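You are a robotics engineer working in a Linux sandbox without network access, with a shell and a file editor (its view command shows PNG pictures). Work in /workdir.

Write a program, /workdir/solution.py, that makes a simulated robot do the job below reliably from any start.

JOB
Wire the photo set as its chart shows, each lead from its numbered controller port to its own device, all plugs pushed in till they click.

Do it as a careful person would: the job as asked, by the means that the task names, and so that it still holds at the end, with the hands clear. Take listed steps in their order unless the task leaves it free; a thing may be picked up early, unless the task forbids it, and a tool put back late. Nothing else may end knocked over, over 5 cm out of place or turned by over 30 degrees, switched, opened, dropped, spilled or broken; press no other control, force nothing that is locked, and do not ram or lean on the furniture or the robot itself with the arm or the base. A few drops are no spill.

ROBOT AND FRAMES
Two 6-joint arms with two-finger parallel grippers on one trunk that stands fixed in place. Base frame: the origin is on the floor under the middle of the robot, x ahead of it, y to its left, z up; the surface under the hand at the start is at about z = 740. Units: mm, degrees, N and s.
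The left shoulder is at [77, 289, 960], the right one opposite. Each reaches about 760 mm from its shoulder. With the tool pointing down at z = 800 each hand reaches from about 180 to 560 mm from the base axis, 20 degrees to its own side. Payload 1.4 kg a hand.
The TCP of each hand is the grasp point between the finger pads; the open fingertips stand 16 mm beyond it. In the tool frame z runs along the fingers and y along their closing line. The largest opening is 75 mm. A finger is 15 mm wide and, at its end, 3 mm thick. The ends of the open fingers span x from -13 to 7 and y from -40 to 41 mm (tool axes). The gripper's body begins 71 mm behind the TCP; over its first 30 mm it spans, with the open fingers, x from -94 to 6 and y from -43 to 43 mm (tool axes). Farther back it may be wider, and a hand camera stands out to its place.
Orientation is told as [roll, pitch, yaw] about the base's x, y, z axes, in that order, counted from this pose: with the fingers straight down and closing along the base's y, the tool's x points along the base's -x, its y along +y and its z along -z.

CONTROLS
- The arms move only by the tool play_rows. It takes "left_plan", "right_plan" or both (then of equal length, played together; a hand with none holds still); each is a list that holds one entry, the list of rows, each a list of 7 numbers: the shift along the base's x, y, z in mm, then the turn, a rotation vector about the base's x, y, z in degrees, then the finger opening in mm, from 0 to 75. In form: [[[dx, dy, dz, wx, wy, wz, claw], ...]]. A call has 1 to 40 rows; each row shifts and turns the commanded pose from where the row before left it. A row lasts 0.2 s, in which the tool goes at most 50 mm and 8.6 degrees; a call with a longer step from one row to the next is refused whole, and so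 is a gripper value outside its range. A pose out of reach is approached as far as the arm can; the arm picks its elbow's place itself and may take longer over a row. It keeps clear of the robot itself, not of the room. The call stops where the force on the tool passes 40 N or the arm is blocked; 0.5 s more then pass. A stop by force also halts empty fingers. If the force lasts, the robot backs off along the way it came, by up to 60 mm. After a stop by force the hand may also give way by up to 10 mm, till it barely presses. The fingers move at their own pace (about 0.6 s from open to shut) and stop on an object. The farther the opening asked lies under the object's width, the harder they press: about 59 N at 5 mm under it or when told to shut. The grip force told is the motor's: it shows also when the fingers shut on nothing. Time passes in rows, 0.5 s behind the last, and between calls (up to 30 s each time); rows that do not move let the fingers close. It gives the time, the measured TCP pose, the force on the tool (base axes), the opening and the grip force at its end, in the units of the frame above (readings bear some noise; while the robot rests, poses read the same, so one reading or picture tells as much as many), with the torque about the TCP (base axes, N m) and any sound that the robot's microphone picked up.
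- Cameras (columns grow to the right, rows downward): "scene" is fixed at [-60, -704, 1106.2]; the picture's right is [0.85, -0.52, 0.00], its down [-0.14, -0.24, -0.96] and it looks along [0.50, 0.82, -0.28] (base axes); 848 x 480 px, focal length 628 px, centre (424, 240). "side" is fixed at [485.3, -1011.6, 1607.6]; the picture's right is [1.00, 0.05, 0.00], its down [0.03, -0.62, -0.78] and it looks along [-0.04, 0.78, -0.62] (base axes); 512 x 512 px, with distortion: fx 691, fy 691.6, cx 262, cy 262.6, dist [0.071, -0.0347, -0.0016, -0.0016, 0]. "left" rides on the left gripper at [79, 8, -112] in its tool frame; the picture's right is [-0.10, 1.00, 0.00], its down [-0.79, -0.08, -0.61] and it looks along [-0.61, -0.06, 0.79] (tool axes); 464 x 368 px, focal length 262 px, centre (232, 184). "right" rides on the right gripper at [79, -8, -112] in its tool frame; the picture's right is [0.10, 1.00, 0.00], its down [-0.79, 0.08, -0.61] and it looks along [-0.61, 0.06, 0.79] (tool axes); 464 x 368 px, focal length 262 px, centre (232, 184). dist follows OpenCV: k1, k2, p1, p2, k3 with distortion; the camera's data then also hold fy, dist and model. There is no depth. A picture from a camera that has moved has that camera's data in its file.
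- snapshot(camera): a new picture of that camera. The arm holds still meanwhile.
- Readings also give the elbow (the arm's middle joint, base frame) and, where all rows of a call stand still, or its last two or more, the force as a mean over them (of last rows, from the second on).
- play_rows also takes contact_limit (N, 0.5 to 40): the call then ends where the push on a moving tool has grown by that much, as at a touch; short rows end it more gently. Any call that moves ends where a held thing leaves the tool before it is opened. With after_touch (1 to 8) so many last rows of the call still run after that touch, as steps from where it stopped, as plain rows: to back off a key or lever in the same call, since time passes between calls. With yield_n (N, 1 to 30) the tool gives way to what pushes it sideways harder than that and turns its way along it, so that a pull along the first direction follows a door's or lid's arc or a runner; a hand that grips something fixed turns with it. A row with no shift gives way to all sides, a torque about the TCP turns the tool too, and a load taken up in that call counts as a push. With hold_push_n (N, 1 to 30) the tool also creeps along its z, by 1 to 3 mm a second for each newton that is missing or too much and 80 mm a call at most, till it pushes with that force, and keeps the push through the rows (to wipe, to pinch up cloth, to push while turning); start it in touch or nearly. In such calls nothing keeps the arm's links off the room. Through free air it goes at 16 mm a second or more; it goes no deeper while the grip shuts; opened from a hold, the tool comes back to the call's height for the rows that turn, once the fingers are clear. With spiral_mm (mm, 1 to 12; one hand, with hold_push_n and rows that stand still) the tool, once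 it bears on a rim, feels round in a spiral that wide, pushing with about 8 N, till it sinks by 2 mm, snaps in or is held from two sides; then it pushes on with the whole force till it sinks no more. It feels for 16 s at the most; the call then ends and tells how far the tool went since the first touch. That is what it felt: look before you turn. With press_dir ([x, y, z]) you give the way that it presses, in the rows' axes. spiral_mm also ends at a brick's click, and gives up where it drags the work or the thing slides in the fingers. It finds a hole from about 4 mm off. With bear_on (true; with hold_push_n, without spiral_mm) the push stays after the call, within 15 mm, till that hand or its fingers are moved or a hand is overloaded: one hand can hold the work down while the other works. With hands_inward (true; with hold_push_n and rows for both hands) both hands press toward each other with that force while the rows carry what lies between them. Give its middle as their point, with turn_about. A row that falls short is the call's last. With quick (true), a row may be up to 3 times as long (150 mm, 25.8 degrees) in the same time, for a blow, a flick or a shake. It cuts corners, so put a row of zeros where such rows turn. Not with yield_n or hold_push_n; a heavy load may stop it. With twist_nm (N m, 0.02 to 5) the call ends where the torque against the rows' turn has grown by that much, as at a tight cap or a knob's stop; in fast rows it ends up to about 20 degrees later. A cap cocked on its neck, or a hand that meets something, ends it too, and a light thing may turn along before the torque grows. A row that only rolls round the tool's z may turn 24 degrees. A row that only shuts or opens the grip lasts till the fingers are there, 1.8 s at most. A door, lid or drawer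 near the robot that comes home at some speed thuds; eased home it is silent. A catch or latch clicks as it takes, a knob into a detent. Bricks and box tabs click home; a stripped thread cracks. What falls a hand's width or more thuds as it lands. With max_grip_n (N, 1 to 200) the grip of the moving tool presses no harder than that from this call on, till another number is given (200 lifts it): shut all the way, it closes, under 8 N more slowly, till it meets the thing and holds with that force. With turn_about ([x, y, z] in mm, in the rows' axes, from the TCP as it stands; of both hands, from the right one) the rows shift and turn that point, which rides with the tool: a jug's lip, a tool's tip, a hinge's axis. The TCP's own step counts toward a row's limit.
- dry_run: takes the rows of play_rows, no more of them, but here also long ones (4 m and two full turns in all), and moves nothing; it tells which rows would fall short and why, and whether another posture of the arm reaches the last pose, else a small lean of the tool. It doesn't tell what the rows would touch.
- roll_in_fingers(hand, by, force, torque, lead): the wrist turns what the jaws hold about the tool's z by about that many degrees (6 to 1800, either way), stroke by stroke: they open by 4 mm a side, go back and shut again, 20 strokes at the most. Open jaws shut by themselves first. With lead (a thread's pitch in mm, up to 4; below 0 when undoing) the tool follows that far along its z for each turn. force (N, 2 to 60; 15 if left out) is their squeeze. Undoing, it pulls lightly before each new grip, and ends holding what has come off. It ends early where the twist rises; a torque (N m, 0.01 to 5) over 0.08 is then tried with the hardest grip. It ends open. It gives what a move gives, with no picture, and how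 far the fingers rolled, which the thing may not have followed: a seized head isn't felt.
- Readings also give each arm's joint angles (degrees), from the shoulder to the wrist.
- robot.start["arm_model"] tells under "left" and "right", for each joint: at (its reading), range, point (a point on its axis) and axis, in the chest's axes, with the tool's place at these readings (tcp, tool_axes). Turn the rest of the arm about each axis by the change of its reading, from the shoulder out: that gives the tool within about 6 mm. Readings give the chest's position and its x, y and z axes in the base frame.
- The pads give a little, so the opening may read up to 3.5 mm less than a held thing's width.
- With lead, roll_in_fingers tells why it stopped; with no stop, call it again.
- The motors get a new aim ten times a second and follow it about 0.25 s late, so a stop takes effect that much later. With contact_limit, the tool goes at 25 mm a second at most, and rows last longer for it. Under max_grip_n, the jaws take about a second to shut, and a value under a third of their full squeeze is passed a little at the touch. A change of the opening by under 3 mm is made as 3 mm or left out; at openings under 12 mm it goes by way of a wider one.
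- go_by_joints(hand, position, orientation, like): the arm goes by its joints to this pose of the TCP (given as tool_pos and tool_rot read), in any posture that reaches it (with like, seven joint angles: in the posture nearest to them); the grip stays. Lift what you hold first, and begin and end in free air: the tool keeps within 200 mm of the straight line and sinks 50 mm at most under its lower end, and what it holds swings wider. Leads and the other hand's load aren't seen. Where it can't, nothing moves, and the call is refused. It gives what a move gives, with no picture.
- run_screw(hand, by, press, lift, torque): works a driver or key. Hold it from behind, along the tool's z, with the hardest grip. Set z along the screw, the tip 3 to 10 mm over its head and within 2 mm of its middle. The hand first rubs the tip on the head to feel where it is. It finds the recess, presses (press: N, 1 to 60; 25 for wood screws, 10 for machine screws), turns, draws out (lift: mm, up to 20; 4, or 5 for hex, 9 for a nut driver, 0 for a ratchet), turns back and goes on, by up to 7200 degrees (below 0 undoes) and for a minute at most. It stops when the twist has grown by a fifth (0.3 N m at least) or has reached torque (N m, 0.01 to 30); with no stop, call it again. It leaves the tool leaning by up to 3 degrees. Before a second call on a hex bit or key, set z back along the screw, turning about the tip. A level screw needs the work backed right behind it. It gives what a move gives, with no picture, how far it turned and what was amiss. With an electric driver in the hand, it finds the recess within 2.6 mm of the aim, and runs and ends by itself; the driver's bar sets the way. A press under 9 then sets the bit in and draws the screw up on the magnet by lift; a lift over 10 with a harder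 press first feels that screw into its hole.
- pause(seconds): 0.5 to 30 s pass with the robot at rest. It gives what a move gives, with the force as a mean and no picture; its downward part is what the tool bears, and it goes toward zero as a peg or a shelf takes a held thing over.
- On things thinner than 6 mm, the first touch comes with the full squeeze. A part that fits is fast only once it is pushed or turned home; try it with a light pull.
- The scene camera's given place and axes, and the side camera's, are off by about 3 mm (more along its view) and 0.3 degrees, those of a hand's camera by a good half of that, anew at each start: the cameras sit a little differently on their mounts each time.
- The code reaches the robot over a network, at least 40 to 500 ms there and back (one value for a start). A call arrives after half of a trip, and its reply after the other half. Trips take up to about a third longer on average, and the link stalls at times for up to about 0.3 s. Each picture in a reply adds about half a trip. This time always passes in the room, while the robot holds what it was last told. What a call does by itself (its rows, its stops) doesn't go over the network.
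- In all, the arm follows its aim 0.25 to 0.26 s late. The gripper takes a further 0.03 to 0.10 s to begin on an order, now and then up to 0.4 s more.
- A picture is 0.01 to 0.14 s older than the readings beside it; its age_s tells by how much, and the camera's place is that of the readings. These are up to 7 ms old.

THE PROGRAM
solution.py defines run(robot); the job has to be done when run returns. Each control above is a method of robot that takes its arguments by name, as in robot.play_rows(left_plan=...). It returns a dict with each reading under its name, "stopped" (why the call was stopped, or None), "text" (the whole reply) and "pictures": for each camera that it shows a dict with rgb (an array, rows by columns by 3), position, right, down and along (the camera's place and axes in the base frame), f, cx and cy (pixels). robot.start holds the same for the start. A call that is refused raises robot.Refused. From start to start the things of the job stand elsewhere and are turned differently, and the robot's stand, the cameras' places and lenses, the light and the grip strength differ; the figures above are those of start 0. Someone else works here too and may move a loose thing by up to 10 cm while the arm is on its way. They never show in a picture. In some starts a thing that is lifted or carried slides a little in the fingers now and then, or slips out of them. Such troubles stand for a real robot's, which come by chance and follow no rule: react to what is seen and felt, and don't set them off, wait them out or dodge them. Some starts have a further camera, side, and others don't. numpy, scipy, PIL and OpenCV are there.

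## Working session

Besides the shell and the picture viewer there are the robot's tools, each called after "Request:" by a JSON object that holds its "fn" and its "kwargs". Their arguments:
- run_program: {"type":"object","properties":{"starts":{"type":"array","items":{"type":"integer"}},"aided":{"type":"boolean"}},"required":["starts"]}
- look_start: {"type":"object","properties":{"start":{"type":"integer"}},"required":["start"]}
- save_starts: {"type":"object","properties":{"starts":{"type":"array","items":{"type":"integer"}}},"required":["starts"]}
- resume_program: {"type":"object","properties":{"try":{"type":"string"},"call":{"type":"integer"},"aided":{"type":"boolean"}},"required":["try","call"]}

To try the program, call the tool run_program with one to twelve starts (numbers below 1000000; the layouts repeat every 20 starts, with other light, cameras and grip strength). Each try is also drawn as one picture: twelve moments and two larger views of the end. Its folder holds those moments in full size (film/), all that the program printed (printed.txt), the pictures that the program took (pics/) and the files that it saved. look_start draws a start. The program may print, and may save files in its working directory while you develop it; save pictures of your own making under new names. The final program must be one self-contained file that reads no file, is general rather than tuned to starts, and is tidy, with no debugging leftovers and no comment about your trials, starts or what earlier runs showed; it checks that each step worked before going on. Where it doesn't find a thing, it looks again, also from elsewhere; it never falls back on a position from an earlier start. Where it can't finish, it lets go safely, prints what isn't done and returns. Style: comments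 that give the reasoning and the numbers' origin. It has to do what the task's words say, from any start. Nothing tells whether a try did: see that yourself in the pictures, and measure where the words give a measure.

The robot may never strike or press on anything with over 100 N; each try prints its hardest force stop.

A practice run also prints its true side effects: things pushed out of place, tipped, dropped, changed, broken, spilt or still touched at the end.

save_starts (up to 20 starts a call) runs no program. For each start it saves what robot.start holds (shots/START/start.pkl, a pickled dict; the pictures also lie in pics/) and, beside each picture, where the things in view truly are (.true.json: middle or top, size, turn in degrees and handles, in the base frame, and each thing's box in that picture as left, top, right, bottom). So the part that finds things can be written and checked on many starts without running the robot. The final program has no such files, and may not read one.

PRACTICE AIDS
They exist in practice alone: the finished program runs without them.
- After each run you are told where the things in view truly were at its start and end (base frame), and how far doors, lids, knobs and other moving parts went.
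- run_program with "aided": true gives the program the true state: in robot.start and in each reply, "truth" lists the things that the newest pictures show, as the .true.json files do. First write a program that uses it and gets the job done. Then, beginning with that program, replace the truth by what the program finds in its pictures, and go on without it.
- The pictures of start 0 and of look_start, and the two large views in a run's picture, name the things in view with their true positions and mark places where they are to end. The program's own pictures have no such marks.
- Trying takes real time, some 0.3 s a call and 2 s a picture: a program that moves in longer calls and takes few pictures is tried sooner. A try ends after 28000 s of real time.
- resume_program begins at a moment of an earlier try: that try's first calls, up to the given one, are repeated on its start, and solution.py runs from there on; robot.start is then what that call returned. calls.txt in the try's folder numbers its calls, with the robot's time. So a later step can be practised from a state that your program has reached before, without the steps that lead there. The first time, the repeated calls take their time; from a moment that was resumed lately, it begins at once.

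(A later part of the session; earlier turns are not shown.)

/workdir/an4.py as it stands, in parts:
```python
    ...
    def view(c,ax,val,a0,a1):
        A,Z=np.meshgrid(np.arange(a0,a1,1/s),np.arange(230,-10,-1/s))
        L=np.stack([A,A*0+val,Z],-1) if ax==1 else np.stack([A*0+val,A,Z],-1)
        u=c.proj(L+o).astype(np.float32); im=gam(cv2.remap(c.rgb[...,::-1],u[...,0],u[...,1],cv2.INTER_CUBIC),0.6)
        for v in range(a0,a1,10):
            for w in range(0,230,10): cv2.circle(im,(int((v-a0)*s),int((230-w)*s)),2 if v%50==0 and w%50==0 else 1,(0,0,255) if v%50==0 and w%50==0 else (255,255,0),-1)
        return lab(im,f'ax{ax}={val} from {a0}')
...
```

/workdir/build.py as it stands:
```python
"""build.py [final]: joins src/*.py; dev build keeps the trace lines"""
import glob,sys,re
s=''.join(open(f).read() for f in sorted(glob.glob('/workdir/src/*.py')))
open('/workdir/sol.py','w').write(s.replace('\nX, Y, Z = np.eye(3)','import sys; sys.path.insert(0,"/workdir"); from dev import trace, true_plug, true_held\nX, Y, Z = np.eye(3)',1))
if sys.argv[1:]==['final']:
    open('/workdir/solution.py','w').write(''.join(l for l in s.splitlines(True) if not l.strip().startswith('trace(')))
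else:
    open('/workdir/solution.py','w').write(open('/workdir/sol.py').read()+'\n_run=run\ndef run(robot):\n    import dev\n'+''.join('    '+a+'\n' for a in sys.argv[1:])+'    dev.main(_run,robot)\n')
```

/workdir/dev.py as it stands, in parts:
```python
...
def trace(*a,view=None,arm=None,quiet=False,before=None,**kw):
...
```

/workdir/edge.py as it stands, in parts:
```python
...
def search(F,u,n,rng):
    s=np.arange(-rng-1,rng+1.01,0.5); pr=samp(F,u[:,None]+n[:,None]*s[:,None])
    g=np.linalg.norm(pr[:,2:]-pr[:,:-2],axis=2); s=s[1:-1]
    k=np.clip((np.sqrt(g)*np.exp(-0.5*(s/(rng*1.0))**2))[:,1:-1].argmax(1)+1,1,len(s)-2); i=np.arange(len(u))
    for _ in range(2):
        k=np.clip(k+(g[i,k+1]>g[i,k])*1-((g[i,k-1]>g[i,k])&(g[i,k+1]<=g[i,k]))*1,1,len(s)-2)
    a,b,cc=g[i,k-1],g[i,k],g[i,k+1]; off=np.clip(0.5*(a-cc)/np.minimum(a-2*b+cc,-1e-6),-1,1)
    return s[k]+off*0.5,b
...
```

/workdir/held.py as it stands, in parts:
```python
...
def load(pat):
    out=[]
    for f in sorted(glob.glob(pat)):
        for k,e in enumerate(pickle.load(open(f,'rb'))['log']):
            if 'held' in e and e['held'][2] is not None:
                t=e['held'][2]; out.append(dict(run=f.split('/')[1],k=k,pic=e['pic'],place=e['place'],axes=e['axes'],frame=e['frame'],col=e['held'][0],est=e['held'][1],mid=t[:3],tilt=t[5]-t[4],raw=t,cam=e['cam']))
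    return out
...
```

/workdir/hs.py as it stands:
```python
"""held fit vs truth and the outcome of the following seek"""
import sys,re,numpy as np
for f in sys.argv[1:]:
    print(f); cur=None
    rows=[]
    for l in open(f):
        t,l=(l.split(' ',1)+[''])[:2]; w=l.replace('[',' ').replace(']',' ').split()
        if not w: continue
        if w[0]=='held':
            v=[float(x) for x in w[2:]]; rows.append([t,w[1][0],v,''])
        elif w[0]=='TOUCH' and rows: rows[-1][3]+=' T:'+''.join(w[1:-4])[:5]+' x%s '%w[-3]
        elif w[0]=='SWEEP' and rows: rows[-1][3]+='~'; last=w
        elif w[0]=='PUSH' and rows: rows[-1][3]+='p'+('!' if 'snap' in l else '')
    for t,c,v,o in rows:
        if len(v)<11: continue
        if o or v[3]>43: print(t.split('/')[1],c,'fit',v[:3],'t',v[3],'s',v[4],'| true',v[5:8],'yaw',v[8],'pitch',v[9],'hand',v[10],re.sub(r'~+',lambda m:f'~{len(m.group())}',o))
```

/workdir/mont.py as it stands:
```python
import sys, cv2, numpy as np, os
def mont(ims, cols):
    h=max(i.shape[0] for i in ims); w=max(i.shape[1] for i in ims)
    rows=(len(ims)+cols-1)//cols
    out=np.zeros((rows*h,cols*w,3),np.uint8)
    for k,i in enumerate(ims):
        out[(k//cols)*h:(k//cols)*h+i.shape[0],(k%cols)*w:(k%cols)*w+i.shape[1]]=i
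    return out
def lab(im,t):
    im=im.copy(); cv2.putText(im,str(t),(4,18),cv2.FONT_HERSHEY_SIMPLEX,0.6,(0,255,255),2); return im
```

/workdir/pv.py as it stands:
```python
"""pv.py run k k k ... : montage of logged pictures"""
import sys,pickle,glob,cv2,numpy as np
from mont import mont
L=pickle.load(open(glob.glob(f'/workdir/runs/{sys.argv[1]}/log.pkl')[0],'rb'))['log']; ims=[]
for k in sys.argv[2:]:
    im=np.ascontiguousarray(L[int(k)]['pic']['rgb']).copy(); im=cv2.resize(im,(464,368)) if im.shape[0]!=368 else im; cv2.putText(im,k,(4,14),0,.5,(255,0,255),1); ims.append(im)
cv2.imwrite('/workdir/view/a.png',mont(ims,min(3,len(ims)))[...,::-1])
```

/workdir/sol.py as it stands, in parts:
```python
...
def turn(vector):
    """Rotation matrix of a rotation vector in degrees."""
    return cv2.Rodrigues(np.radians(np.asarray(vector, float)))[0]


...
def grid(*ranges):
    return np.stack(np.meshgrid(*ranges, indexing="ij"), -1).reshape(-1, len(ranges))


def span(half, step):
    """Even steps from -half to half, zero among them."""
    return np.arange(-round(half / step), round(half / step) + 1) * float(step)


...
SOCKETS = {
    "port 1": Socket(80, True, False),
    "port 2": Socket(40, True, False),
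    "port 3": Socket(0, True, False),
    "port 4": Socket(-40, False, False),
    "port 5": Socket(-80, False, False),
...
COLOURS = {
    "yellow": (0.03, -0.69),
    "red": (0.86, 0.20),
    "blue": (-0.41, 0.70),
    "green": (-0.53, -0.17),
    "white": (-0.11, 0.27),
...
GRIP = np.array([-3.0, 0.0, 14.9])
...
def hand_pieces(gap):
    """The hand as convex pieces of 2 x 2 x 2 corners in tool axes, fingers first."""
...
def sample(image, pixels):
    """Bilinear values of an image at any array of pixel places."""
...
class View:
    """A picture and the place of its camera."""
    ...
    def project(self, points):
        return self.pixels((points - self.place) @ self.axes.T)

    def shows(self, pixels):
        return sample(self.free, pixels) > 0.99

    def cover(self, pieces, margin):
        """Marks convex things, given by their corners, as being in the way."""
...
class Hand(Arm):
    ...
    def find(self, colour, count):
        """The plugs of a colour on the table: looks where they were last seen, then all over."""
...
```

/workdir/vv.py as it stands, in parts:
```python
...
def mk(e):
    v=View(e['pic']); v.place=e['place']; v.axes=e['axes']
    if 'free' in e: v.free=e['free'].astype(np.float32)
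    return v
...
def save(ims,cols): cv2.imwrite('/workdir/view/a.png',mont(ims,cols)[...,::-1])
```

```bash
cd /workdir; python hs.py runs/014_start9/out.txt | tr -d ',' | cut -c1-150; awk -F'[/ ]' '($2>=84 && $2<=125)' runs/014_start9/out.txt | grep "look\|close\|GRIP" | grep -B1 "close\|GRIP" | sed 's/  */ /g' | cut -c1-130 | head -24; awk -F'[/ ]' '($2>=1382 && $2<=1400)' runs/014_start1/out.txt | grep "look\|found\|close" | sed 's/  */ /g' | cut -c1-130
```

```text
runs/014_start9/out.txt
35 w fit [1.7 1.0 1.1] t 31.59 s 2.25 | true [0.6 1.0 0.2] yaw -0.4 pitch -5.0 hand 30.4  T:timer x-2.3 ~7ppp!
64 w fit [-0.7 1.0 -0.4] t 24.58 s 2.15 | true [1.1 0.9 -0.2] yaw -179.8 pitch 9.0 hand 25.2  T:port5 x-1.1 ~1ppppppp
179 b fit [0.6 1.0 0.4] t 30.0 s 2.39 | true [0.6 0.4 -0.5] yaw -0.2 pitch -7.0 hand 25.6  T:mainl x-1.6 ~3ppp!
205 b fit [0.4 1.0 0.3] t 33.53 s 2.58 | true [-0.4 0.5 0.6] yaw -0.3 pitch -1.0 hand 34.5  T:port3 x-2.3 ~3pp
217 b fit [0.8 1.5 0.5] t 33.53 s 2.59 | true [-0.5 1.3 0.5] yaw -0.0 pitch -3.0 hand 32.2  T:port3 x-2.4 ~2pp!
615 y fit [0.4 -0.0 0.3] t 20.01 s 2.36 | true [1.4 -0.5 2.2] yaw -0.9 pitch -14.0 hand 21.2  T:turnt x-0.6 ~5pppppp!
659 y fit [1.2 0.0 0.8] t 18.12 s 2.5 | true [2.6 -1.2 2.5] yaw -1.3 pitch -17.0 hand 18.1  T:port1 x0.6 ~5ppppppppp!
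204/99 #24 look 102 120 rings 2 shift [ 0.3 0.4 0.1 -0.1 0.1 -0.1]
204/99 close white [ -65.3 -112.8 5.8] -40.0 0.3 tails 1.0 0.91 [ -49.9 -118.7 10. 124. -12. ]
--
213/103 #26 look 106 161 rings 0 shift [ 0.3 -0.3 -0.1 -0.1 0. 0. ]
213/103 close white [-91.4 -79.6 5.8] 120.17 0.5 tails 1.0 1.0 [ -49.9 -118.7 10. 124. -12. ]
215/105 #27 look 109 152 rings 0 shift [ 0.5 -0. -0. -0.1 -0.1 0.1]
215/105 close white [-88.9 -81.5 5.8] 116.83 0.44 tails 1.0 1.0 [ -49.9 -118.7 10. 124. -12. ]
221/108 GRIP 3.0 23.5 [-88.4 -79.5 6.6 109.5 -0.1 35.2]
--
240/119 #30 look 92 139 rings 0 shift [ 0.4 0. 0.2 -0.1 -0. 0.1]
240/119 close white [-88.7 -64.2 5.8] 96.33 0.22 tails 1.0 0.79 [ -51. -119.7 14. 120. -16. ]
--
247/123 #32 look 81 102 rings 0 shift [ 0.4 -0.1 0.1 -0.1 -0. 0. ]
247/123 close white [-87.7 -69.7 5.8] 103.0 0.4 tails 1.0 0.66 [ -51. -119.7 14. 120. -16. ]
2054/1385 #313 look 79 87 rings 1 shift [ 0.1 0.3 -0. -0.2 -0. -0.1]
2054/1385 found yellow [ 1.2 184.9 5.8] 0.0 0.78 [-13. 199. 29. 1. 2.]
2055/1387 #314 look 77 88 rings 0 shift [ 0.6 -0.3 -0. -0.1 0.1 0.1]
2057/1389 #315 look 75 88 rings 0 shift [-0.3 -0.4 -0.2 -0.3 -0.1 0. ]
2057/1389 found yellow [ -3.1 191.1 5.8] 3.5 0.68 [-13. 199. 29. 1. 2.]
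2057/1389 found yellow [-52.5 142.8 5.8] -20.83 0.58 [-53. 142. 6. -20. 0.]
2058/1391 #316 look 77 81 rings 0 shift [-0.3 -0.2 -0.2 -0.3 -0.1 -0. ]
2060/1393 #317 look 75 79 rings 0 shift [-0.5 -0.1 -0.2 -0.1 -0.1 -0. ]
2060/1393 found yellow [ -3.1 191. 5.8] -2.17 0.67 [-13. 199. 29. 1. 2.]
2061/1395 #318 look 75 79 rings 0 shift [-1.1 0.4 -0.2 -0.1 -0.2 -0.1]
2062/1397 #319 look 73 79 rings 0 shift [-0.9 0.5 -0.2 -0.1 -0.2 -0.2]
2062/1397 found yellow [ -9. 190.6 5.8] 0.0 0.61 [-13. 199. 29. 1. 2.]
2064/1399 #320 look 74 79 rings 0 shift [-1. 0.6 -0.3 -0. -0.2 -0.2]
```

```bash
cd /workdir; cat > cl.py <<'E'
import sys,re,numpy as np
rows=[]
for f in sys.argv[1:]:
    for l in open(f):
        m=re.search(r'#(\d+) +look',l)
        if m: k=int(m.group(1))
        w=l.replace('[',' ').replace(']',' ').split()
        if len(w)>10 and w[1]=='close' and 'None' not in l:
            v=[float(x) for x in w[3:8]]; t=[float(x) for x in w[-5:]]
            rows.append((f[5:-8],k,w[2],v,t))
good=[r for r in rows if np.hypot(r[3][0]-r[4][0],r[3][1]-r[4][1])<12]
print(len(rows),len(good))
flat=[r for r in good if abs(r[4][4])<4 and r[4][2]<7.5]
print('flat',len(flat),'score pct',np.percentile([r[3][4] for r in flat],[0,2,5,10,25,50,90]))
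e=np.array([[r[3][0]-r[4][0],r[3][1]-r[4][1],(r[3][3]-r[4][3]+90)%180-90] for r in flat]); print(e.mean(0),e.std(0))
last=None
for r in good:
    if r not in flat:
        key=(r[0],r[2],round(r[4][4]/4))
        if key!=last: print(r[0],r[1],r[2],r[3][4],r[4])
        last=key
bad=[r for r in rows if r not in good]; print('false',np.percentile([r[3][4] for r in bad],[50,75,90,97,100]))
print([ (r[0],r[1],r[2],r[3][4]) for r in flat if r[3][4]<.55])
E
python cl.py runs/014_start{0,1,3,9,13}/out.txt
```

```text
225 156
flat 113 score pct [0.45 0.55 0.57 0.6  0.68 0.76 0.86]
[-0.26548673  0.45929204  0.38814159] [0.8465202  1.50389684 1.24339853]
014_start0 23 white 0.8 [-75.7, -71.1, 8.0, 33.0, -7.0]
014_start1 24 white 0.53 [-74.9, -165.6, 9.0, 16.0, 14.0]
014_start1 197 white 0.44 [-14.0, -122.7, 8.0, -9.0, 7.0]
014_start3 51 green 0.32 [-72.8, -243.9, 12.0, 28.0, -25.0]
014_start3 179 green 0.37 [-84.0, -250.4, 8.0, 169.0, -14.0]
014_start3 182 green 0.4 [-84.0, -249.4, 8.0, 168.0, -13.0]
014_start13 92 green 0.88 [-37.6, -312.8, 7.0, -37.0, -5.0]
false [0.4  0.42 0.43 0.44 0.5 ]
[('014_start3', 132, 'white', 0.45)]
```

```bash
cd /workdir; cat > se.py <<'E'
import sys,re,numpy as np
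for f in sys.argv[1:]:
    o=[]
    for l in open(f):
        m=re.search(r'#(\d+) +look',l)
        if m: k=int(m.group(1))
        m=re.search(r'SEATED (\w+) (.*?) (-?[\d.]+) (-?[\d.]+) \[(.*)\]',l)
        if m:
            t=np.array(m.group(5).split(),float); out,s=float(m.group(3)),float(m.group(4))
            if t[2]>20 and t[0]>-25 and s>.15 or s>.25:
                true=-13-t[0]
                if s<.5 or abs(out-true)>2 or true>1.5: o.append(f"#{k} {m.group(1)[0]}-{m.group(2)} {out} s{s} true {true:.0f} z{t[2]:.0f}")
    print(f[9:-8],'; '.join(o))
E
python se.py runs/014_start{0,1,3,9,13}/out.txt
```

```text
start0 #51 g-camera 6.0 s0.95 true 6 z30; #77 b-port 3 3.5 s0.4 true 8 z25; #78 b-port 3 8.0 s0.45 true 8 z25; #80 b-port 3 2.0 s0.39 true 7 z23; #81 b-port 3 4.5 s0.41 true 7 z23; #106 b-main light -1.5 s0.82 true 1 z30; #107 b-port 3 4.0 s0.37 true 7 z23; #108 b-port 3 4.5 s0.42 true 7 z23; #147 b-port 3 3.0 s0.38 true 7 z23; #148 b-port 3 5.5 s0.42 true 7 z23; #186 b-main light -1.5 s0.83 true 1 z30; #187 b-port 3 2.5 s0.39 true 7 z23; #188 b-port 3 4.0 s0.41 true 7 z23; #260 r-back light 1.5 s0.84 true 2 z30; #261 r-port 2 14.0 s0.19 true 1 z31
start1 #256 w-timer 1.5 s0.46 true 1 z30; #258 g-camera 1.0 s0.87 true 2 z30; #281 g-camera 1.0 s0.87 true 2 z30
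start3 #226 w-port 5 6.0 s0.52 true 0 z30; #229 g-port 4 6.0 s0.54 true -4 z30; #230 b-main light -2.0 s0.78 true 1 z30; #232 w-port 5 0.5 s0.45 true 0 z30; #270 g-port 4 1.5 s0.41 true -4 z30; #271 g-port 4 1.5 s0.35 true -4 z30; #280 g-port 4 -0.5 s0.38 true -4 z30; #281 g-port 4 5.5 s0.37 true -4 z30; #329 g-port 4 -3.0 s0.45 true -4 z30; #330 b-main light -1.5 s0.79 true 1 z30
start9 #231 y-port 1 5.5 s0.87 true 6 z30; #265 y-turntable 1.0 s0.92 true 2 z30; #303 y-turntable 1.5 s0.93 true 2 z30; #341 y-turntable 1.5 s0.94 true 2 z30
start13 #173 b-port 3 2.5 s0.58 true 0 z30
```

```bash
cd /workdir; python pv.py 014_start0 77 260 261 && cp view/a.png view/b.png && python pv.py 014_start3 226 229 232 && python -c "
import cv2,numpy as np
cv2.imwrite('view/a.png',np.vstack([cv2.imread('view/b.png'),cv2.imread('view/a.png')]))"
```

```text
(no output)
```

View /workdir/view/a.png

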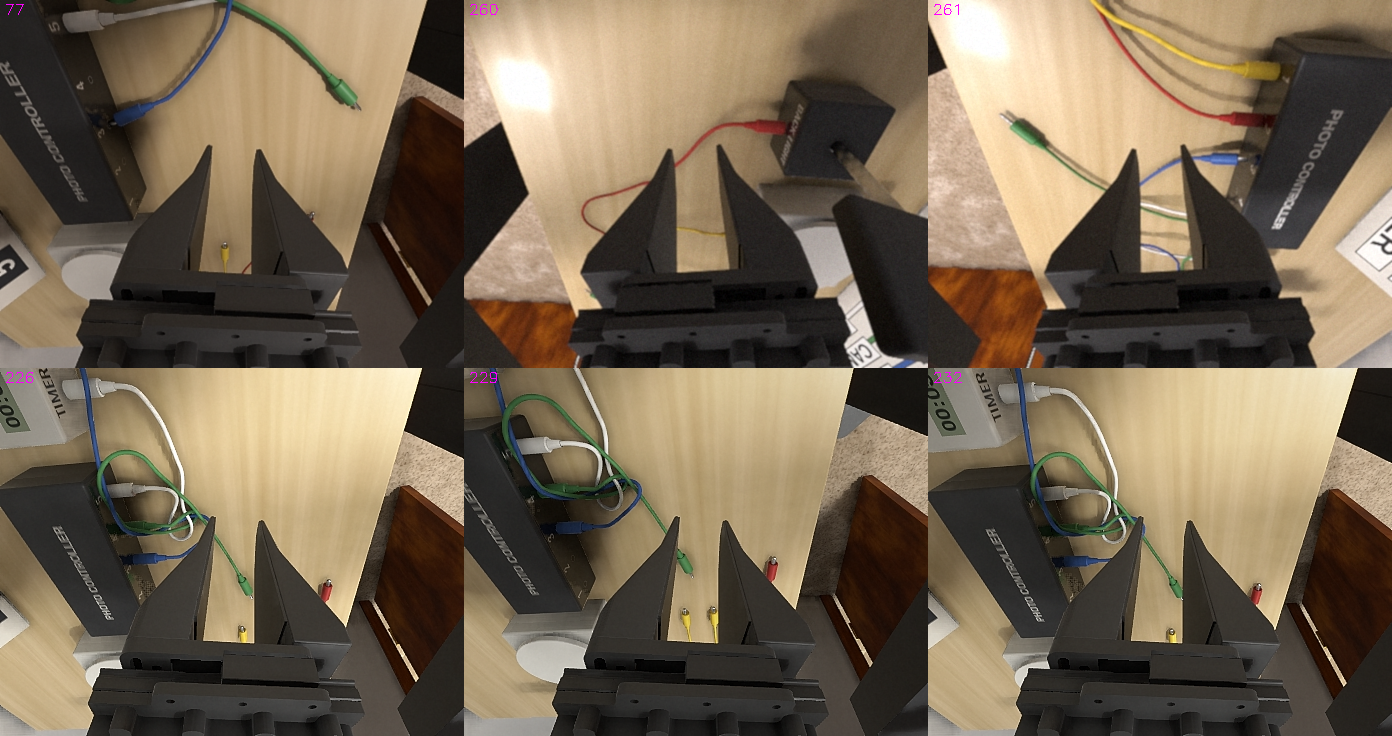

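```bash
cd /workdir
cat > ch.py <<'E'
import sys,pickle,glob,cv2,numpy as np
from mont import mont
ims=[];CH=[]
for f in sorted(glob.glob('runs/014_*/log.pkl')):
    D=pickle.load(open(f,'rb'))
    for e in D['log']:
        if 'chart' in e: CH.append((f[5:-8],e)); ims.append(np.ascontiguousarray(e['pic']['rgb'][::-1,::-1]))
pickle.dump(CH,open('charts.pkl','wb')); print(len(ims))
cv2.imwrite('view/a.png',mont(ims[:6],3)[...,::-1])
print([t for t in CH[0][1]['truth'] if 'plug' not in t['name'] and 'lead' not in t['name']][:3])
E
python ch.py; grep -h -i "chart" shots/*/pics/*side.true.json | head -2 | cut -c1-300; python - <<'E'
import json,glob,pickle,numpy as np
L=pickle.load(open('/workdir/lays.pkl','rb'))
for s in range(20):
    for f in glob.glob(f'/workdir/shots/{s}/pics/*.true.json'):
        j=json.load(open(f)); j=j if isinstance(j,list) else j.get('things',j)
        c=[t for t in j if 'chart' in t['name'] or 'board' in t['name']]
        if c: print(s,[(t['name'],(t['centre']-L[s]['o']).tolist(),t['size'],t['yaw'],t.get('tilt')) for t in c]); break
E
```

```text
10
[{'name': 'wiring chart', 'centre': [835.0, 12.0, 873.0], 'size': [420.0, 193.0, 265.0], 'yaw': -96.0, 'tilt': 0, 'foot_top_z': [740.0, 1005.0]}]
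```

View /workdir/view/a.png

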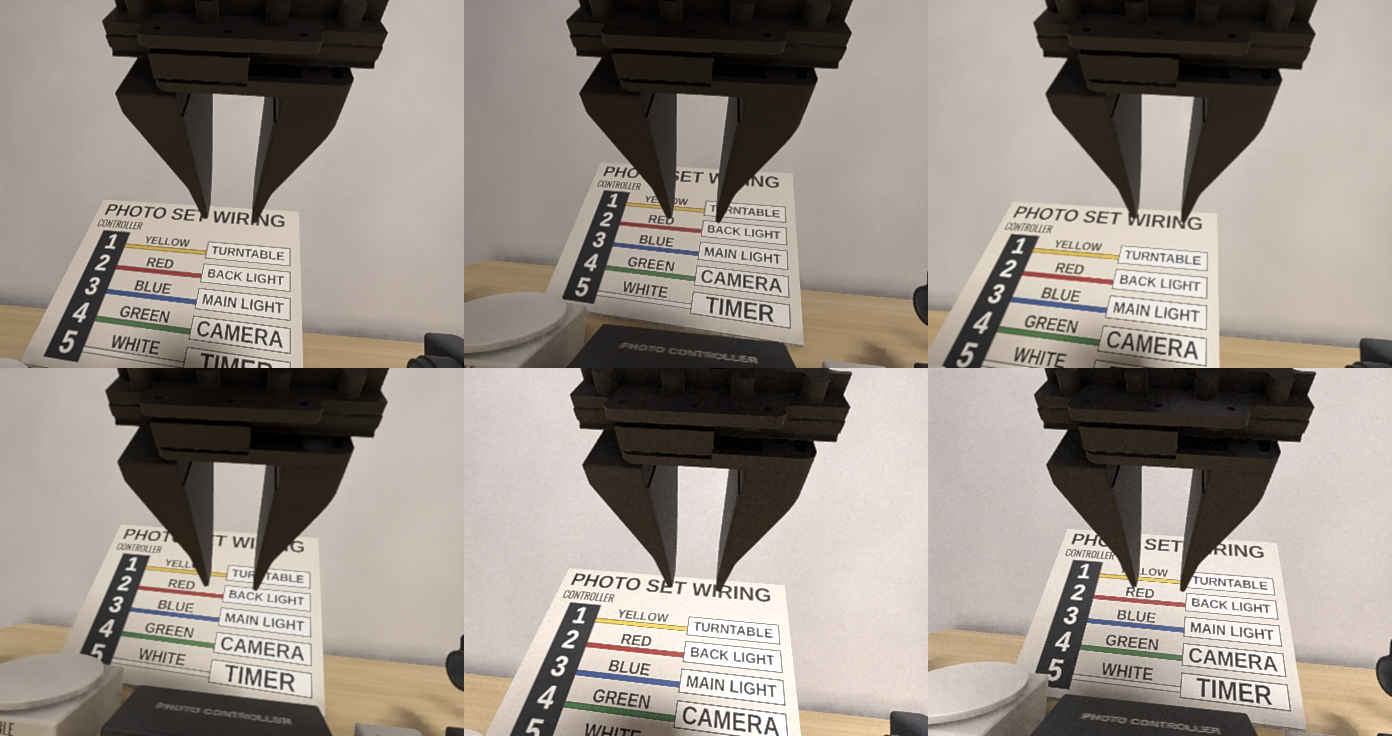

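```bash
cd /workdir; cat vv.py; cat > ch2.py <<'E'
from vv import *
from mont import mont
CH=pickle.load(open('charts.pkl','rb')); LAY=pickle.load(open('lays.pkl','rb')); ims=[]
for r,e in CH:
    s=int(r.split('start')[1]); t=[t for t in e['truth'] if 'chart' in t['name']][0]; c=t['centre']-LAY[s]['o']; yaw=t['yaw']+90
    v=View(e['pic']); v.place,v.axes=e['place'],e['axes']; print(r,c,yaw,t['size'],v.place)
    R=turn(yaw*Z); sl=np.radians(55); right=R@-Y; down=R@np.array([-np.cos(sl),0,-np.sin(sl)])
    g=grid(np.arange(-170,170.),np.arange(-230,230.)).reshape(340,460,2)
    P=c+g[...,:1]*down+g[...,1:]*right
    im=sample(np.ascontiguousarray(e['pic']['rgb']),v.project(P)).copy()
    for k in range(-150,200,50): cv2.line(im,(0,k+170),(6,k+170),(255,0,255)); cv2.line(im,(k+230,0),(k+230,6),(255,0,255))
    ims.append(im)
cv2.imwrite('view/a.png',mont(ims[1::2]+ims[:1],3)[...,::-1])
E
python ch2.py; python - <<'E'
import json,glob,pickle,numpy as np
L=pickle.load(open('/workdir/lays.pkl','rb'))
print([n for n in glob.glob('/workdir/shots/0/pics/*')]); 
o=[]
for s in range(20):
    for f in glob.glob(f'/workdir/shots/{s}/pics/*.true.json'):
        j=json.load(open(f)); j=j if isinstance(j,list) else j.get('things',j)
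        c=[t for t in j if 'wiring' in t['name'] or 'chart' in t['name']]
        if c: o.append((s,(c[0]['centre']-L[s]['o']).tolist(),c[0]['yaw'])); break
print(o)
E
```

```text
from sol import *
import pickle
from mont import *
def mk(e):
    v=View(e['pic']); v.place=e['place']; v.axes=e['axes']
    if 'free' in e: v.free=e['free'].astype(np.float32)
    return v
def outline(v,p,im,col,k=1,off=(0,0)):
    eye=v.place-p.middle; side=unit(np.cross(p.axis,eye)); up=np.cross(side,p.axis)
    for a in (-13,13):
        pts=v.project(np.array([p.middle+a*p.axis+5.75*(np.cos(t)*up+np.sin(t)*side) for t in np.linspace(0,6.283,24)]))
        cv2.polylines(im,[(((pts-off)+.5)*k*16).astype(np.int32)],False,col,1,cv2.LINE_AA,4)
    for sg in (-1,1):
        pts=v.project(np.array([p.middle+a*p.axis+sg*5.75*side for a in (-13,13)])); cv2.polylines(im,[(((pts-off)+.5)*k*16).astype(np.int32)],False,col,1,cv2.LINE_AA,4)
    pts=v.project(np.array([p.middle+a*p.axis for a in (13,23)])); cv2.polylines(im,[(((pts-off)+.5)*k*16).astype(np.int32)],False,col,1,cv2.LINE_AA,4)
def crop(v,rgb,c,n=40,k=4):
    u=np.clip(v.project(c).round().astype(int)-n,0,[rgb.shape[1]-2*n,rgb.shape[0]-2*n]); return cv2.resize(np.ascontiguousarray(rgb[u[1]:u[1]+2*n,u[0]:u[0]+2*n]),None,fx=k,fy=k,interpolation=cv2.INTER_CUBIC),u
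def save(ims,cols): cv2.imwrite('/workdir/view/a.png',mont(ims,cols)[...,::-1])
014_start0 [295.  42. 133.] -6.0 [420.0, 193.0, 265.0] [-195.4  -67.   244.3]
014_start0 [295.  42. 133.] -6.0 [420.0, 193.0, 265.0] [-214.3   -9.8  205.6]
014_start1 [271.  68. 133.] -5.0 [420.0, 193.0, 265.0] [-191.9  -64.3  243.2]
014_start1 [271.  68. 133.] -5.0 [420.0, 193.0, 265.0] [-216.9  -10.5  201.9]
014_start13 [257.   6. 133.] -2.0 [420.0, 193.0, 265.0] [-190.4  -68.3  246.3]
014_start13 [257.   6. 133.] -2.0 [420.0, 193.0, 265.0] [-211.2   -9.6  207.1]
014_start3 [313. -75. 133.] 1.0 [420.0, 193.0, 265.0] [-190.2  -71.6  242.6]
014_start3 [313. -75. 133.] 1.0 [420.0, 193.0, 265.0] [-213.1   -9.4  203.2]
014_start9 [278.  42. 133.] -8.0 [420.0, 193.0, 265.0] [-192.3  -68.1  243.6]
014_start9 [278.  42. 133.] -8.0 [420.0, 193.0, 265.0] [-212.1   -6.6  204.5]
['/workdir/shots/0/pics/000_scene.png', '/workdir/shots/0/pics/000_left.json', '/workdir/shots/0/pics/000_left.png', '/workdir/shots/0/pics/000_side.true.json', '/workdir/shots/0/pics/000_scene.json', '/workdir/shots/0/pics/000_scene.true.json', '/workdir/shots/0/pics/000_right.true.json', '/workdir/shots/0/pics/000_right.png', '/workdir/shots/0/pics/000_left.true.json', '/workdir/shots/0/pics/000_side.json', '/workdir/shots/0/pics/000_right.json', '/workdir/shots/0/pics/000_side.png']
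[]
```

View /workdir/view/a.png

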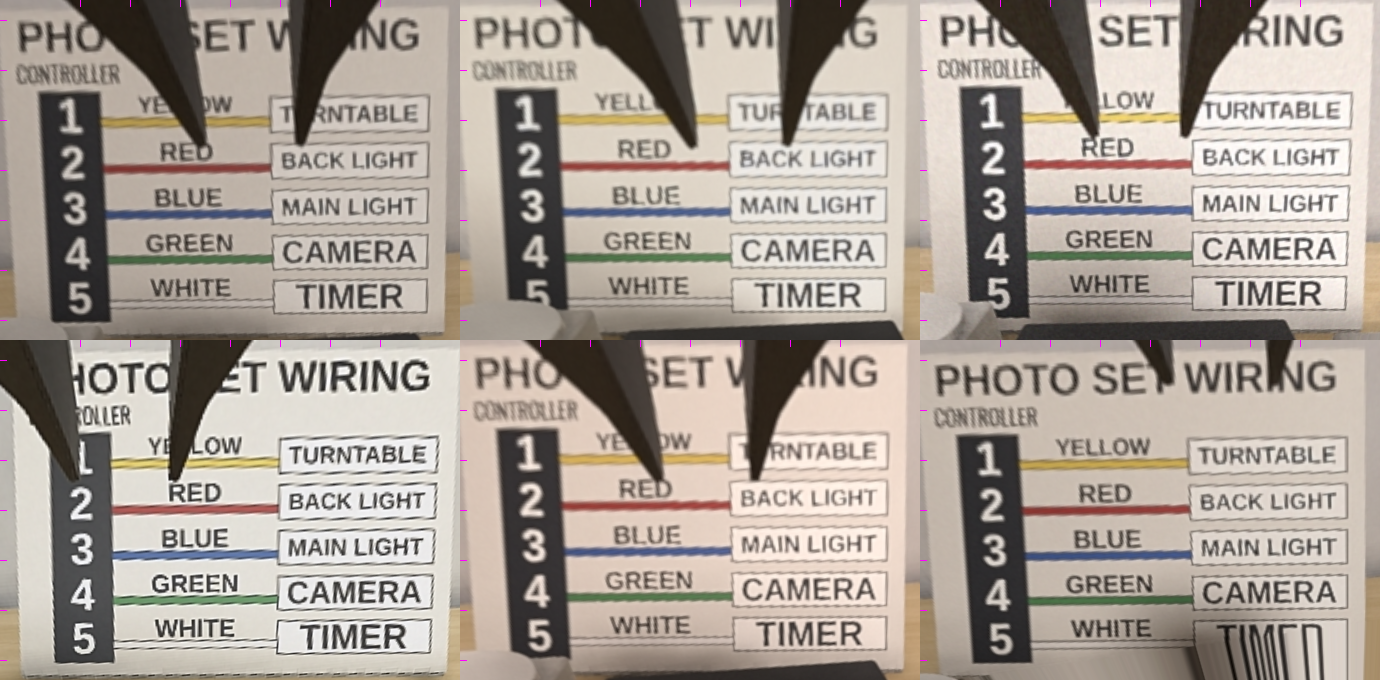

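```bash
cd /workdir; cp -r src old/src_014; python -c "import cv2;print(cv2.__version__)"; cat > src/5_chart.py <<'E'
# --------------------------------------------------------------------------- the chart
# It leans on a stand behind the controller.  Places on it are (right, down) from its middle,
# as measured in straightened pictures: a dark strip with the ports' numbers in rising order,
# and in each row a bar in the lead's colour that leads to a frame with the device's name.

CHART_SLOPE, CHART_HEIGHT = 52.5, 133.0
CHART_ROWS = -57 + 45.5 * np.arange(5)
PORTS = [name for name in SOCKETS if name.startswith("port")]
DEVICES = [name for name in SOCKETS if name not in PORTS]


def on_chart(stand, spots):
    """Points for places on a chart that stands at (x, y, yaw)."""
    axes = turn(stand[2] * Z) @ turn(-CHART_SLOPE * Y)
    return np.r_[stand[:2], CHART_HEIGHT] - spots @ axes.T[[1, 0]]


def find_chart(view):
    """Where the chart stands, and a score up to 1: the strip has to be darker than the paper
    on each of its sides; the frames' thin lines then settle the rest."""
    rows, along = np.linspace(-70, 130, 14), np.linspace(50, 185, 6)
    strip = [(grid([-182.0], rows), (-16, 0)), (grid([-130.0], rows), (16, 0)),
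             (grid(np.linspace(-178, -134, 6), [-75.0]), (0, -13))]
    frames = [(grid(along, CHART_ROWS + 17.5 * way), (0, 5 * way)) for way in (-1, 1)]
    frames += [(grid([edge], CHART_ROWS), (way, 0)) for edge, way in ((40.0, 5), (197.0, 6))]

    def score(stand, parts, full):
        dark = np.concatenate([spots for spots, _ in parts])
        light = np.concatenate([spots + step for spots, step in parts])
        pixels = view.project(on_chart(stand, np.array([dark, light])))
        dark, light = sample(view.tone, pixels)[..., 0]
        return (np.clip((light - dark) / full, -1, 1) * view.shows(pixels).all(0)).mean()

    stand = max(grid(np.arange(230, 360, 12.0), span(140, 6), span(12, 6)),
                key=lambda stand: score(stand, strip, 0.7))
    for reach in ((18, 12, 8), (6, 4, 3), (2, 1.5, 1)):
        stand = max(stand + grid(*[span(half, half / 4) for half in reach]),
                    key=lambda stand: score(stand, strip, 0.7) + score(stand, frames, 0.15))
    return stand, score(stand, strip, 0.7)


def lettering(name):
    """A name as the chart prints it, 1 px to the mm: 137 mm wide or 24 mm high at most."""
    canvas, x = np.zeros((160, 1000), np.uint8), 20
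    for word in name.upper().split():
        cv2.putText(canvas, word, (x, 120), cv2.FONT_HERSHEY_SIMPLEX, 4, 255, 11)
        x = np.flatnonzero(canvas.any(0))[-1] + 30
    left, top, width, height = cv2.boundingRect(canvas)
    scale = min(137 / width, 24 / height)
    ink = cv2.resize(canvas[top:top + height, left:left + width].astype(np.float32), None,
                     fx=scale, fy=scale, interpolation=cv2.INTER_AREA)
    spare = np.subtract((26, 142), ink.shape)
    return cv2.GaussianBlur(np.pad(ink, np.c_[spare // 2, spare - spare // 2]), (0, 0), 1.5)


def chart_votes(view):
    """For each row, how well each colour and each device's name fits it; zeros for what is
    not in view."""
    colours, names = np.zeros((2, 5, 5))
    stand, score = find_chart(view)
    trace("CHART", stand, score, chart=())
    for row, down in enumerate(CHART_ROWS * (score > 0.6)):
        bar = view.project(on_chart(stand, grid(np.arange(-110, 30, 4.0), down + span(3, 3) + 4)))
        paper = view.project(on_chart(stand, grid(np.arange(-110, 30, 4.0), [down + 16])))
        if view.shows(bar).mean() > 0.7:
            hue = np.median(sample(view.hue, bar), 0) - np.median(sample(view.hue, paper), 0)
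            aims = np.subtract(list(COLOURS.values()), COLOURS["white"])
            colours[row] = -np.linalg.norm(hue[:2] - aims, axis=1)
        field = grid(np.arange(43.0, 196), down + span(17, 1)).reshape(153, 35, 2).swapaxes(0, 1)
        field = view.project(on_chart(stand, field))
        if view.shows(field).all():
            ink = -np.exp(sample(view.tone, field)[..., 0])
            names[row] = [cv2.matchTemplate(ink, lettering(name), cv2.TM_CCOEFF_NORMED).max()
                          for name in DEVICES]
    return np.array([colours, names])


E
cat > ch3.py <<'E'
from vv import *
import time
np.set_printoptions(precision=2)
CH=pickle.load(open('charts.pkl','rb')); ims=[]
for r,e in CH:
    v=mk(e); g=e['gap']; p,R=e['frame']; v.cover([p-R@GRIP+piece@R.T for piece in hand_pieces(g)[:-3]],4); t0=time.time()
    c,n=chart_votes(v); d=lambda m:np.round(np.diag(m)-(m-9*np.eye(5)).max(1),2)
    n=n[:,[1,0,4,3,2]]
    print('   ',r,d(c),d(n),np.diag(n),round(time.time()-t0,1))
    stand,_=find_chart(v); g=grid(np.arange(-100,170.),np.arange(-230,230.)).reshape(270,460,2)[...,::-1]
    im=sample(np.ascontiguousarray(e['pic']['rgb']),v.project(on_chart(stand,g))).copy()
    for d_ in CHART_ROWS: cv2.rectangle(im,(270,int(d_+100-17.5)),(427,int(d_+100+17.5)),(255,0,255)); cv2.line(im,(120,int(d_+104)),(150,int(d_+104)),(0,255,255))
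    cv2.rectangle(im,(48,25),(100,230),(255,0,255)); ims.append(im)
save(ims[:6],3)
E
python build.py; python ch3.py
```

```text
4.12.0
 CHART [312.5   40.38   2.75] 1.0
    014_start0 [-0.97 -1.09 -0.52 -0.61  0.52] [ 0.07 -0.06 -0.11  0.01  0.  ] [ 0.47  0.03 -0.    0.1   0.  ] 0.9
 CHART [316.    43.    -1.25] 0.99
    014_start0 [ 0.   -0.97 -0.52 -0.61  0.52] [ 0.    0.   -0.01  0.    0.01] [0.   0.   0.14 0.17 0.23] 0.9
 CHART [330.5   90.38   5.75] 0.95
    014_start1 [-1.31 -0.97 -0.52 -0.6   0.51] [-0.16 -0.07 -0.08 -0.    0.02] [-0.02  0.29  0.19  0.08  0.19] 0.9
 CHART [335.5  93.   -1. ] 0.98
    014_start1 [ 0.   -1.08 -0.52 -0.6   0.52] [ 0.    0.    0.   -0.3   0.06] [0.   0.   0.07 0.02 0.14] 0.9
 CHART [300.5   17.62   3.5 ] 0.96
    014_start13 [-1.29 -0.97 -0.52 -0.59  0.52] [-0.02 -0.07 -0.07 -0.2   0.  ] [0.2  0.02 0.23 0.03 0.  ] 0.9
 CHART [297.5   18.     1.25] 0.95
    014_start13 [ 0.   -0.97 -0.52 -0.61  0.52] [ 0.    0.   -0.07  0.   -0.04] [0.   0.   0.   0.12 0.1 ] 0.9
 CHART [302.5  -81.38   0.5 ] 0.86
    014_start3 [-0.77 -0.94 -0.43 -0.32  0.  ] [0.32 0.24 0.21 0.19 0.  ] [0.83 0.71 0.66 0.49 0.  ] 0.9
 CHART [304.5 -84.    1.5] 0.79
    014_start3 [ 0.   -0.76 -0.42 -0.43  0.47] [0.35 0.28 0.26 0.07 0.2 ] [0.85 0.78 0.74 0.43 0.53] 0.9
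 CHART [315.5   49.62   2.25] 0.97
    014_start9 [-1.24 -1.1  -0.52 -0.61  0.52] [-0.03 -0.06 -0.08 -0.08  0.  ] [ 0.17 -0.02  0.27  0.12  0.  ] 0.8
 CHART [331.    53.62  -1.75] 0.96
    014_start9 [ 0.   -1.05 -0.52 -0.61  0.52] [ 0.    0.   -0.15 -0.2  -0.01] [ 0.    0.   -0.07  0.1   0.08] 0.9
```

View /workdir/view/a.png

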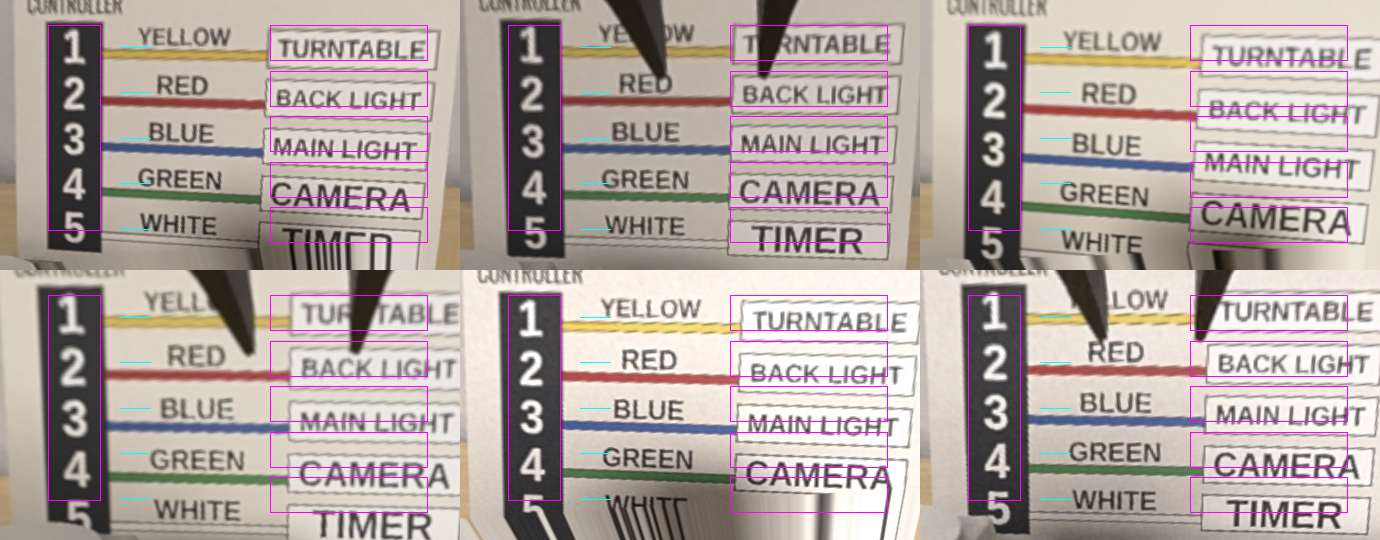

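```bash
cd /workdir; cat > ch4.py <<'E'
from vv import *
CH=pickle.load(open('charts.pkl','rb')); LAY=pickle.load(open('lays.pkl','rb')); ims=[]
import sol
for sl in (50,52,54):
  sol.CHART_SLOPE=sl; A=[]
  for r,e in CH[1::2]:
    s=int(r.split('start')[1]); t=[t for t in e['truth'] if 'chart' in t['name']][0]; c=t['centre']-LAY[s]['o']; yaw=t['yaw']+90
    g=grid(np.arange(-100,170.),np.arange(-230,230.)).reshape(270,460,2)[...,::-1]
    A.append(sample(np.ascontiguousarray(e['pic']['rgb']),mk(e).project(sol.on_chart(np.r_[c[:2],yaw],g))))
  for im in (A[0],A[2],A[3]):
    im=im.copy()
    for k in range(-200,250,50): cv2.line(im,(k+230,0),(k+230,270),(255,0,255)); cv2.line(im,(0,k+100),(8,k+100),(255,0,255))
    ims.append(im)
save(ims,3)
E
python ch4.py
```

```text
(no output)
```

View /workdir/view/a.png

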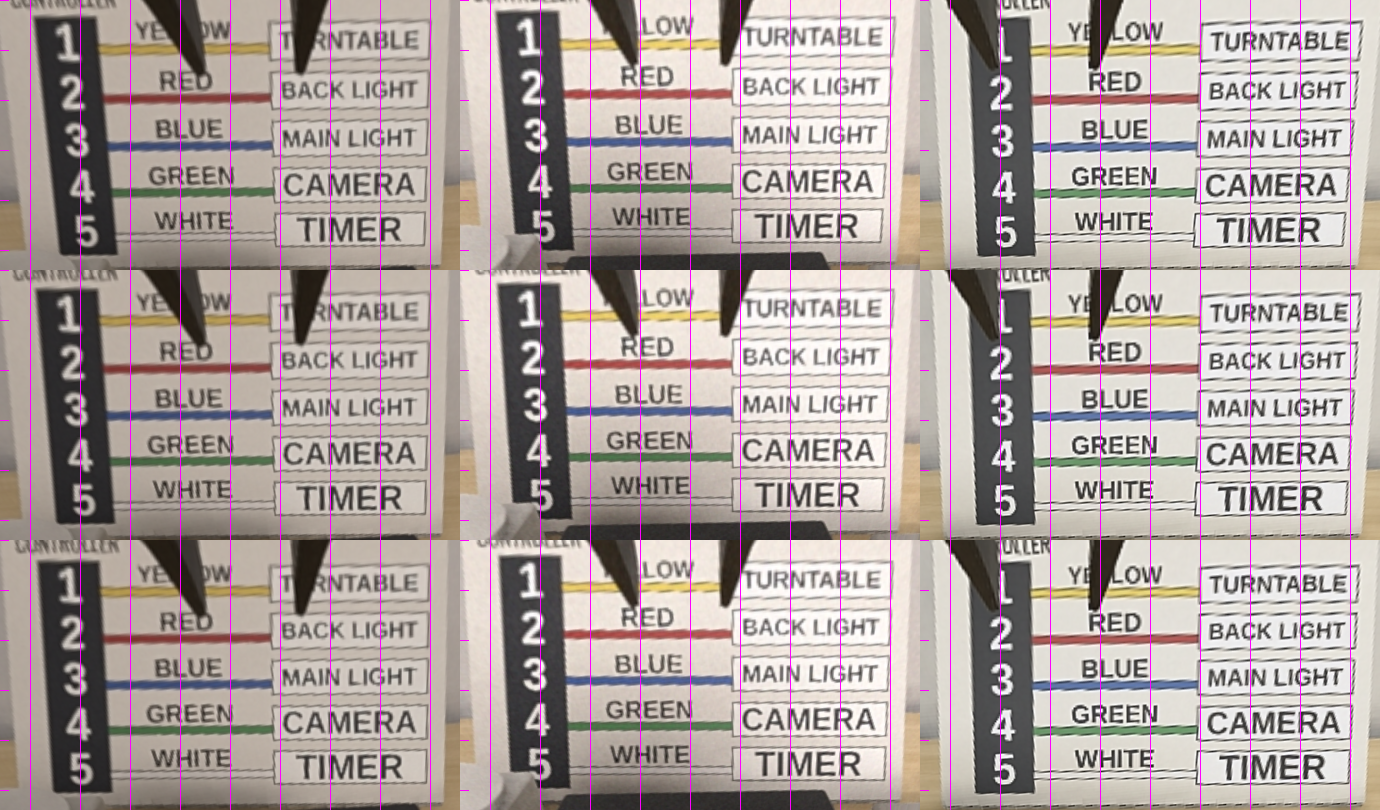

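```bash
cd /workdir; sed -i 's/for sl in (50,52,54):/for sl in (60,):/; s/np.r_\[c\[:2\],yaw\]/np.r_[c[0]-16,c[1],yaw]/; s/ims.append(im)/ims.append(cv2.resize(im,None,fx=1.5,fy=1.5))/; s/(A\[0\],A\[2\],A\[3\])/(A[0],A[3])/; s/save(ims,3)/save(ims,2)/' ch4.py; python ch4.py
```

```text
(no output)
```

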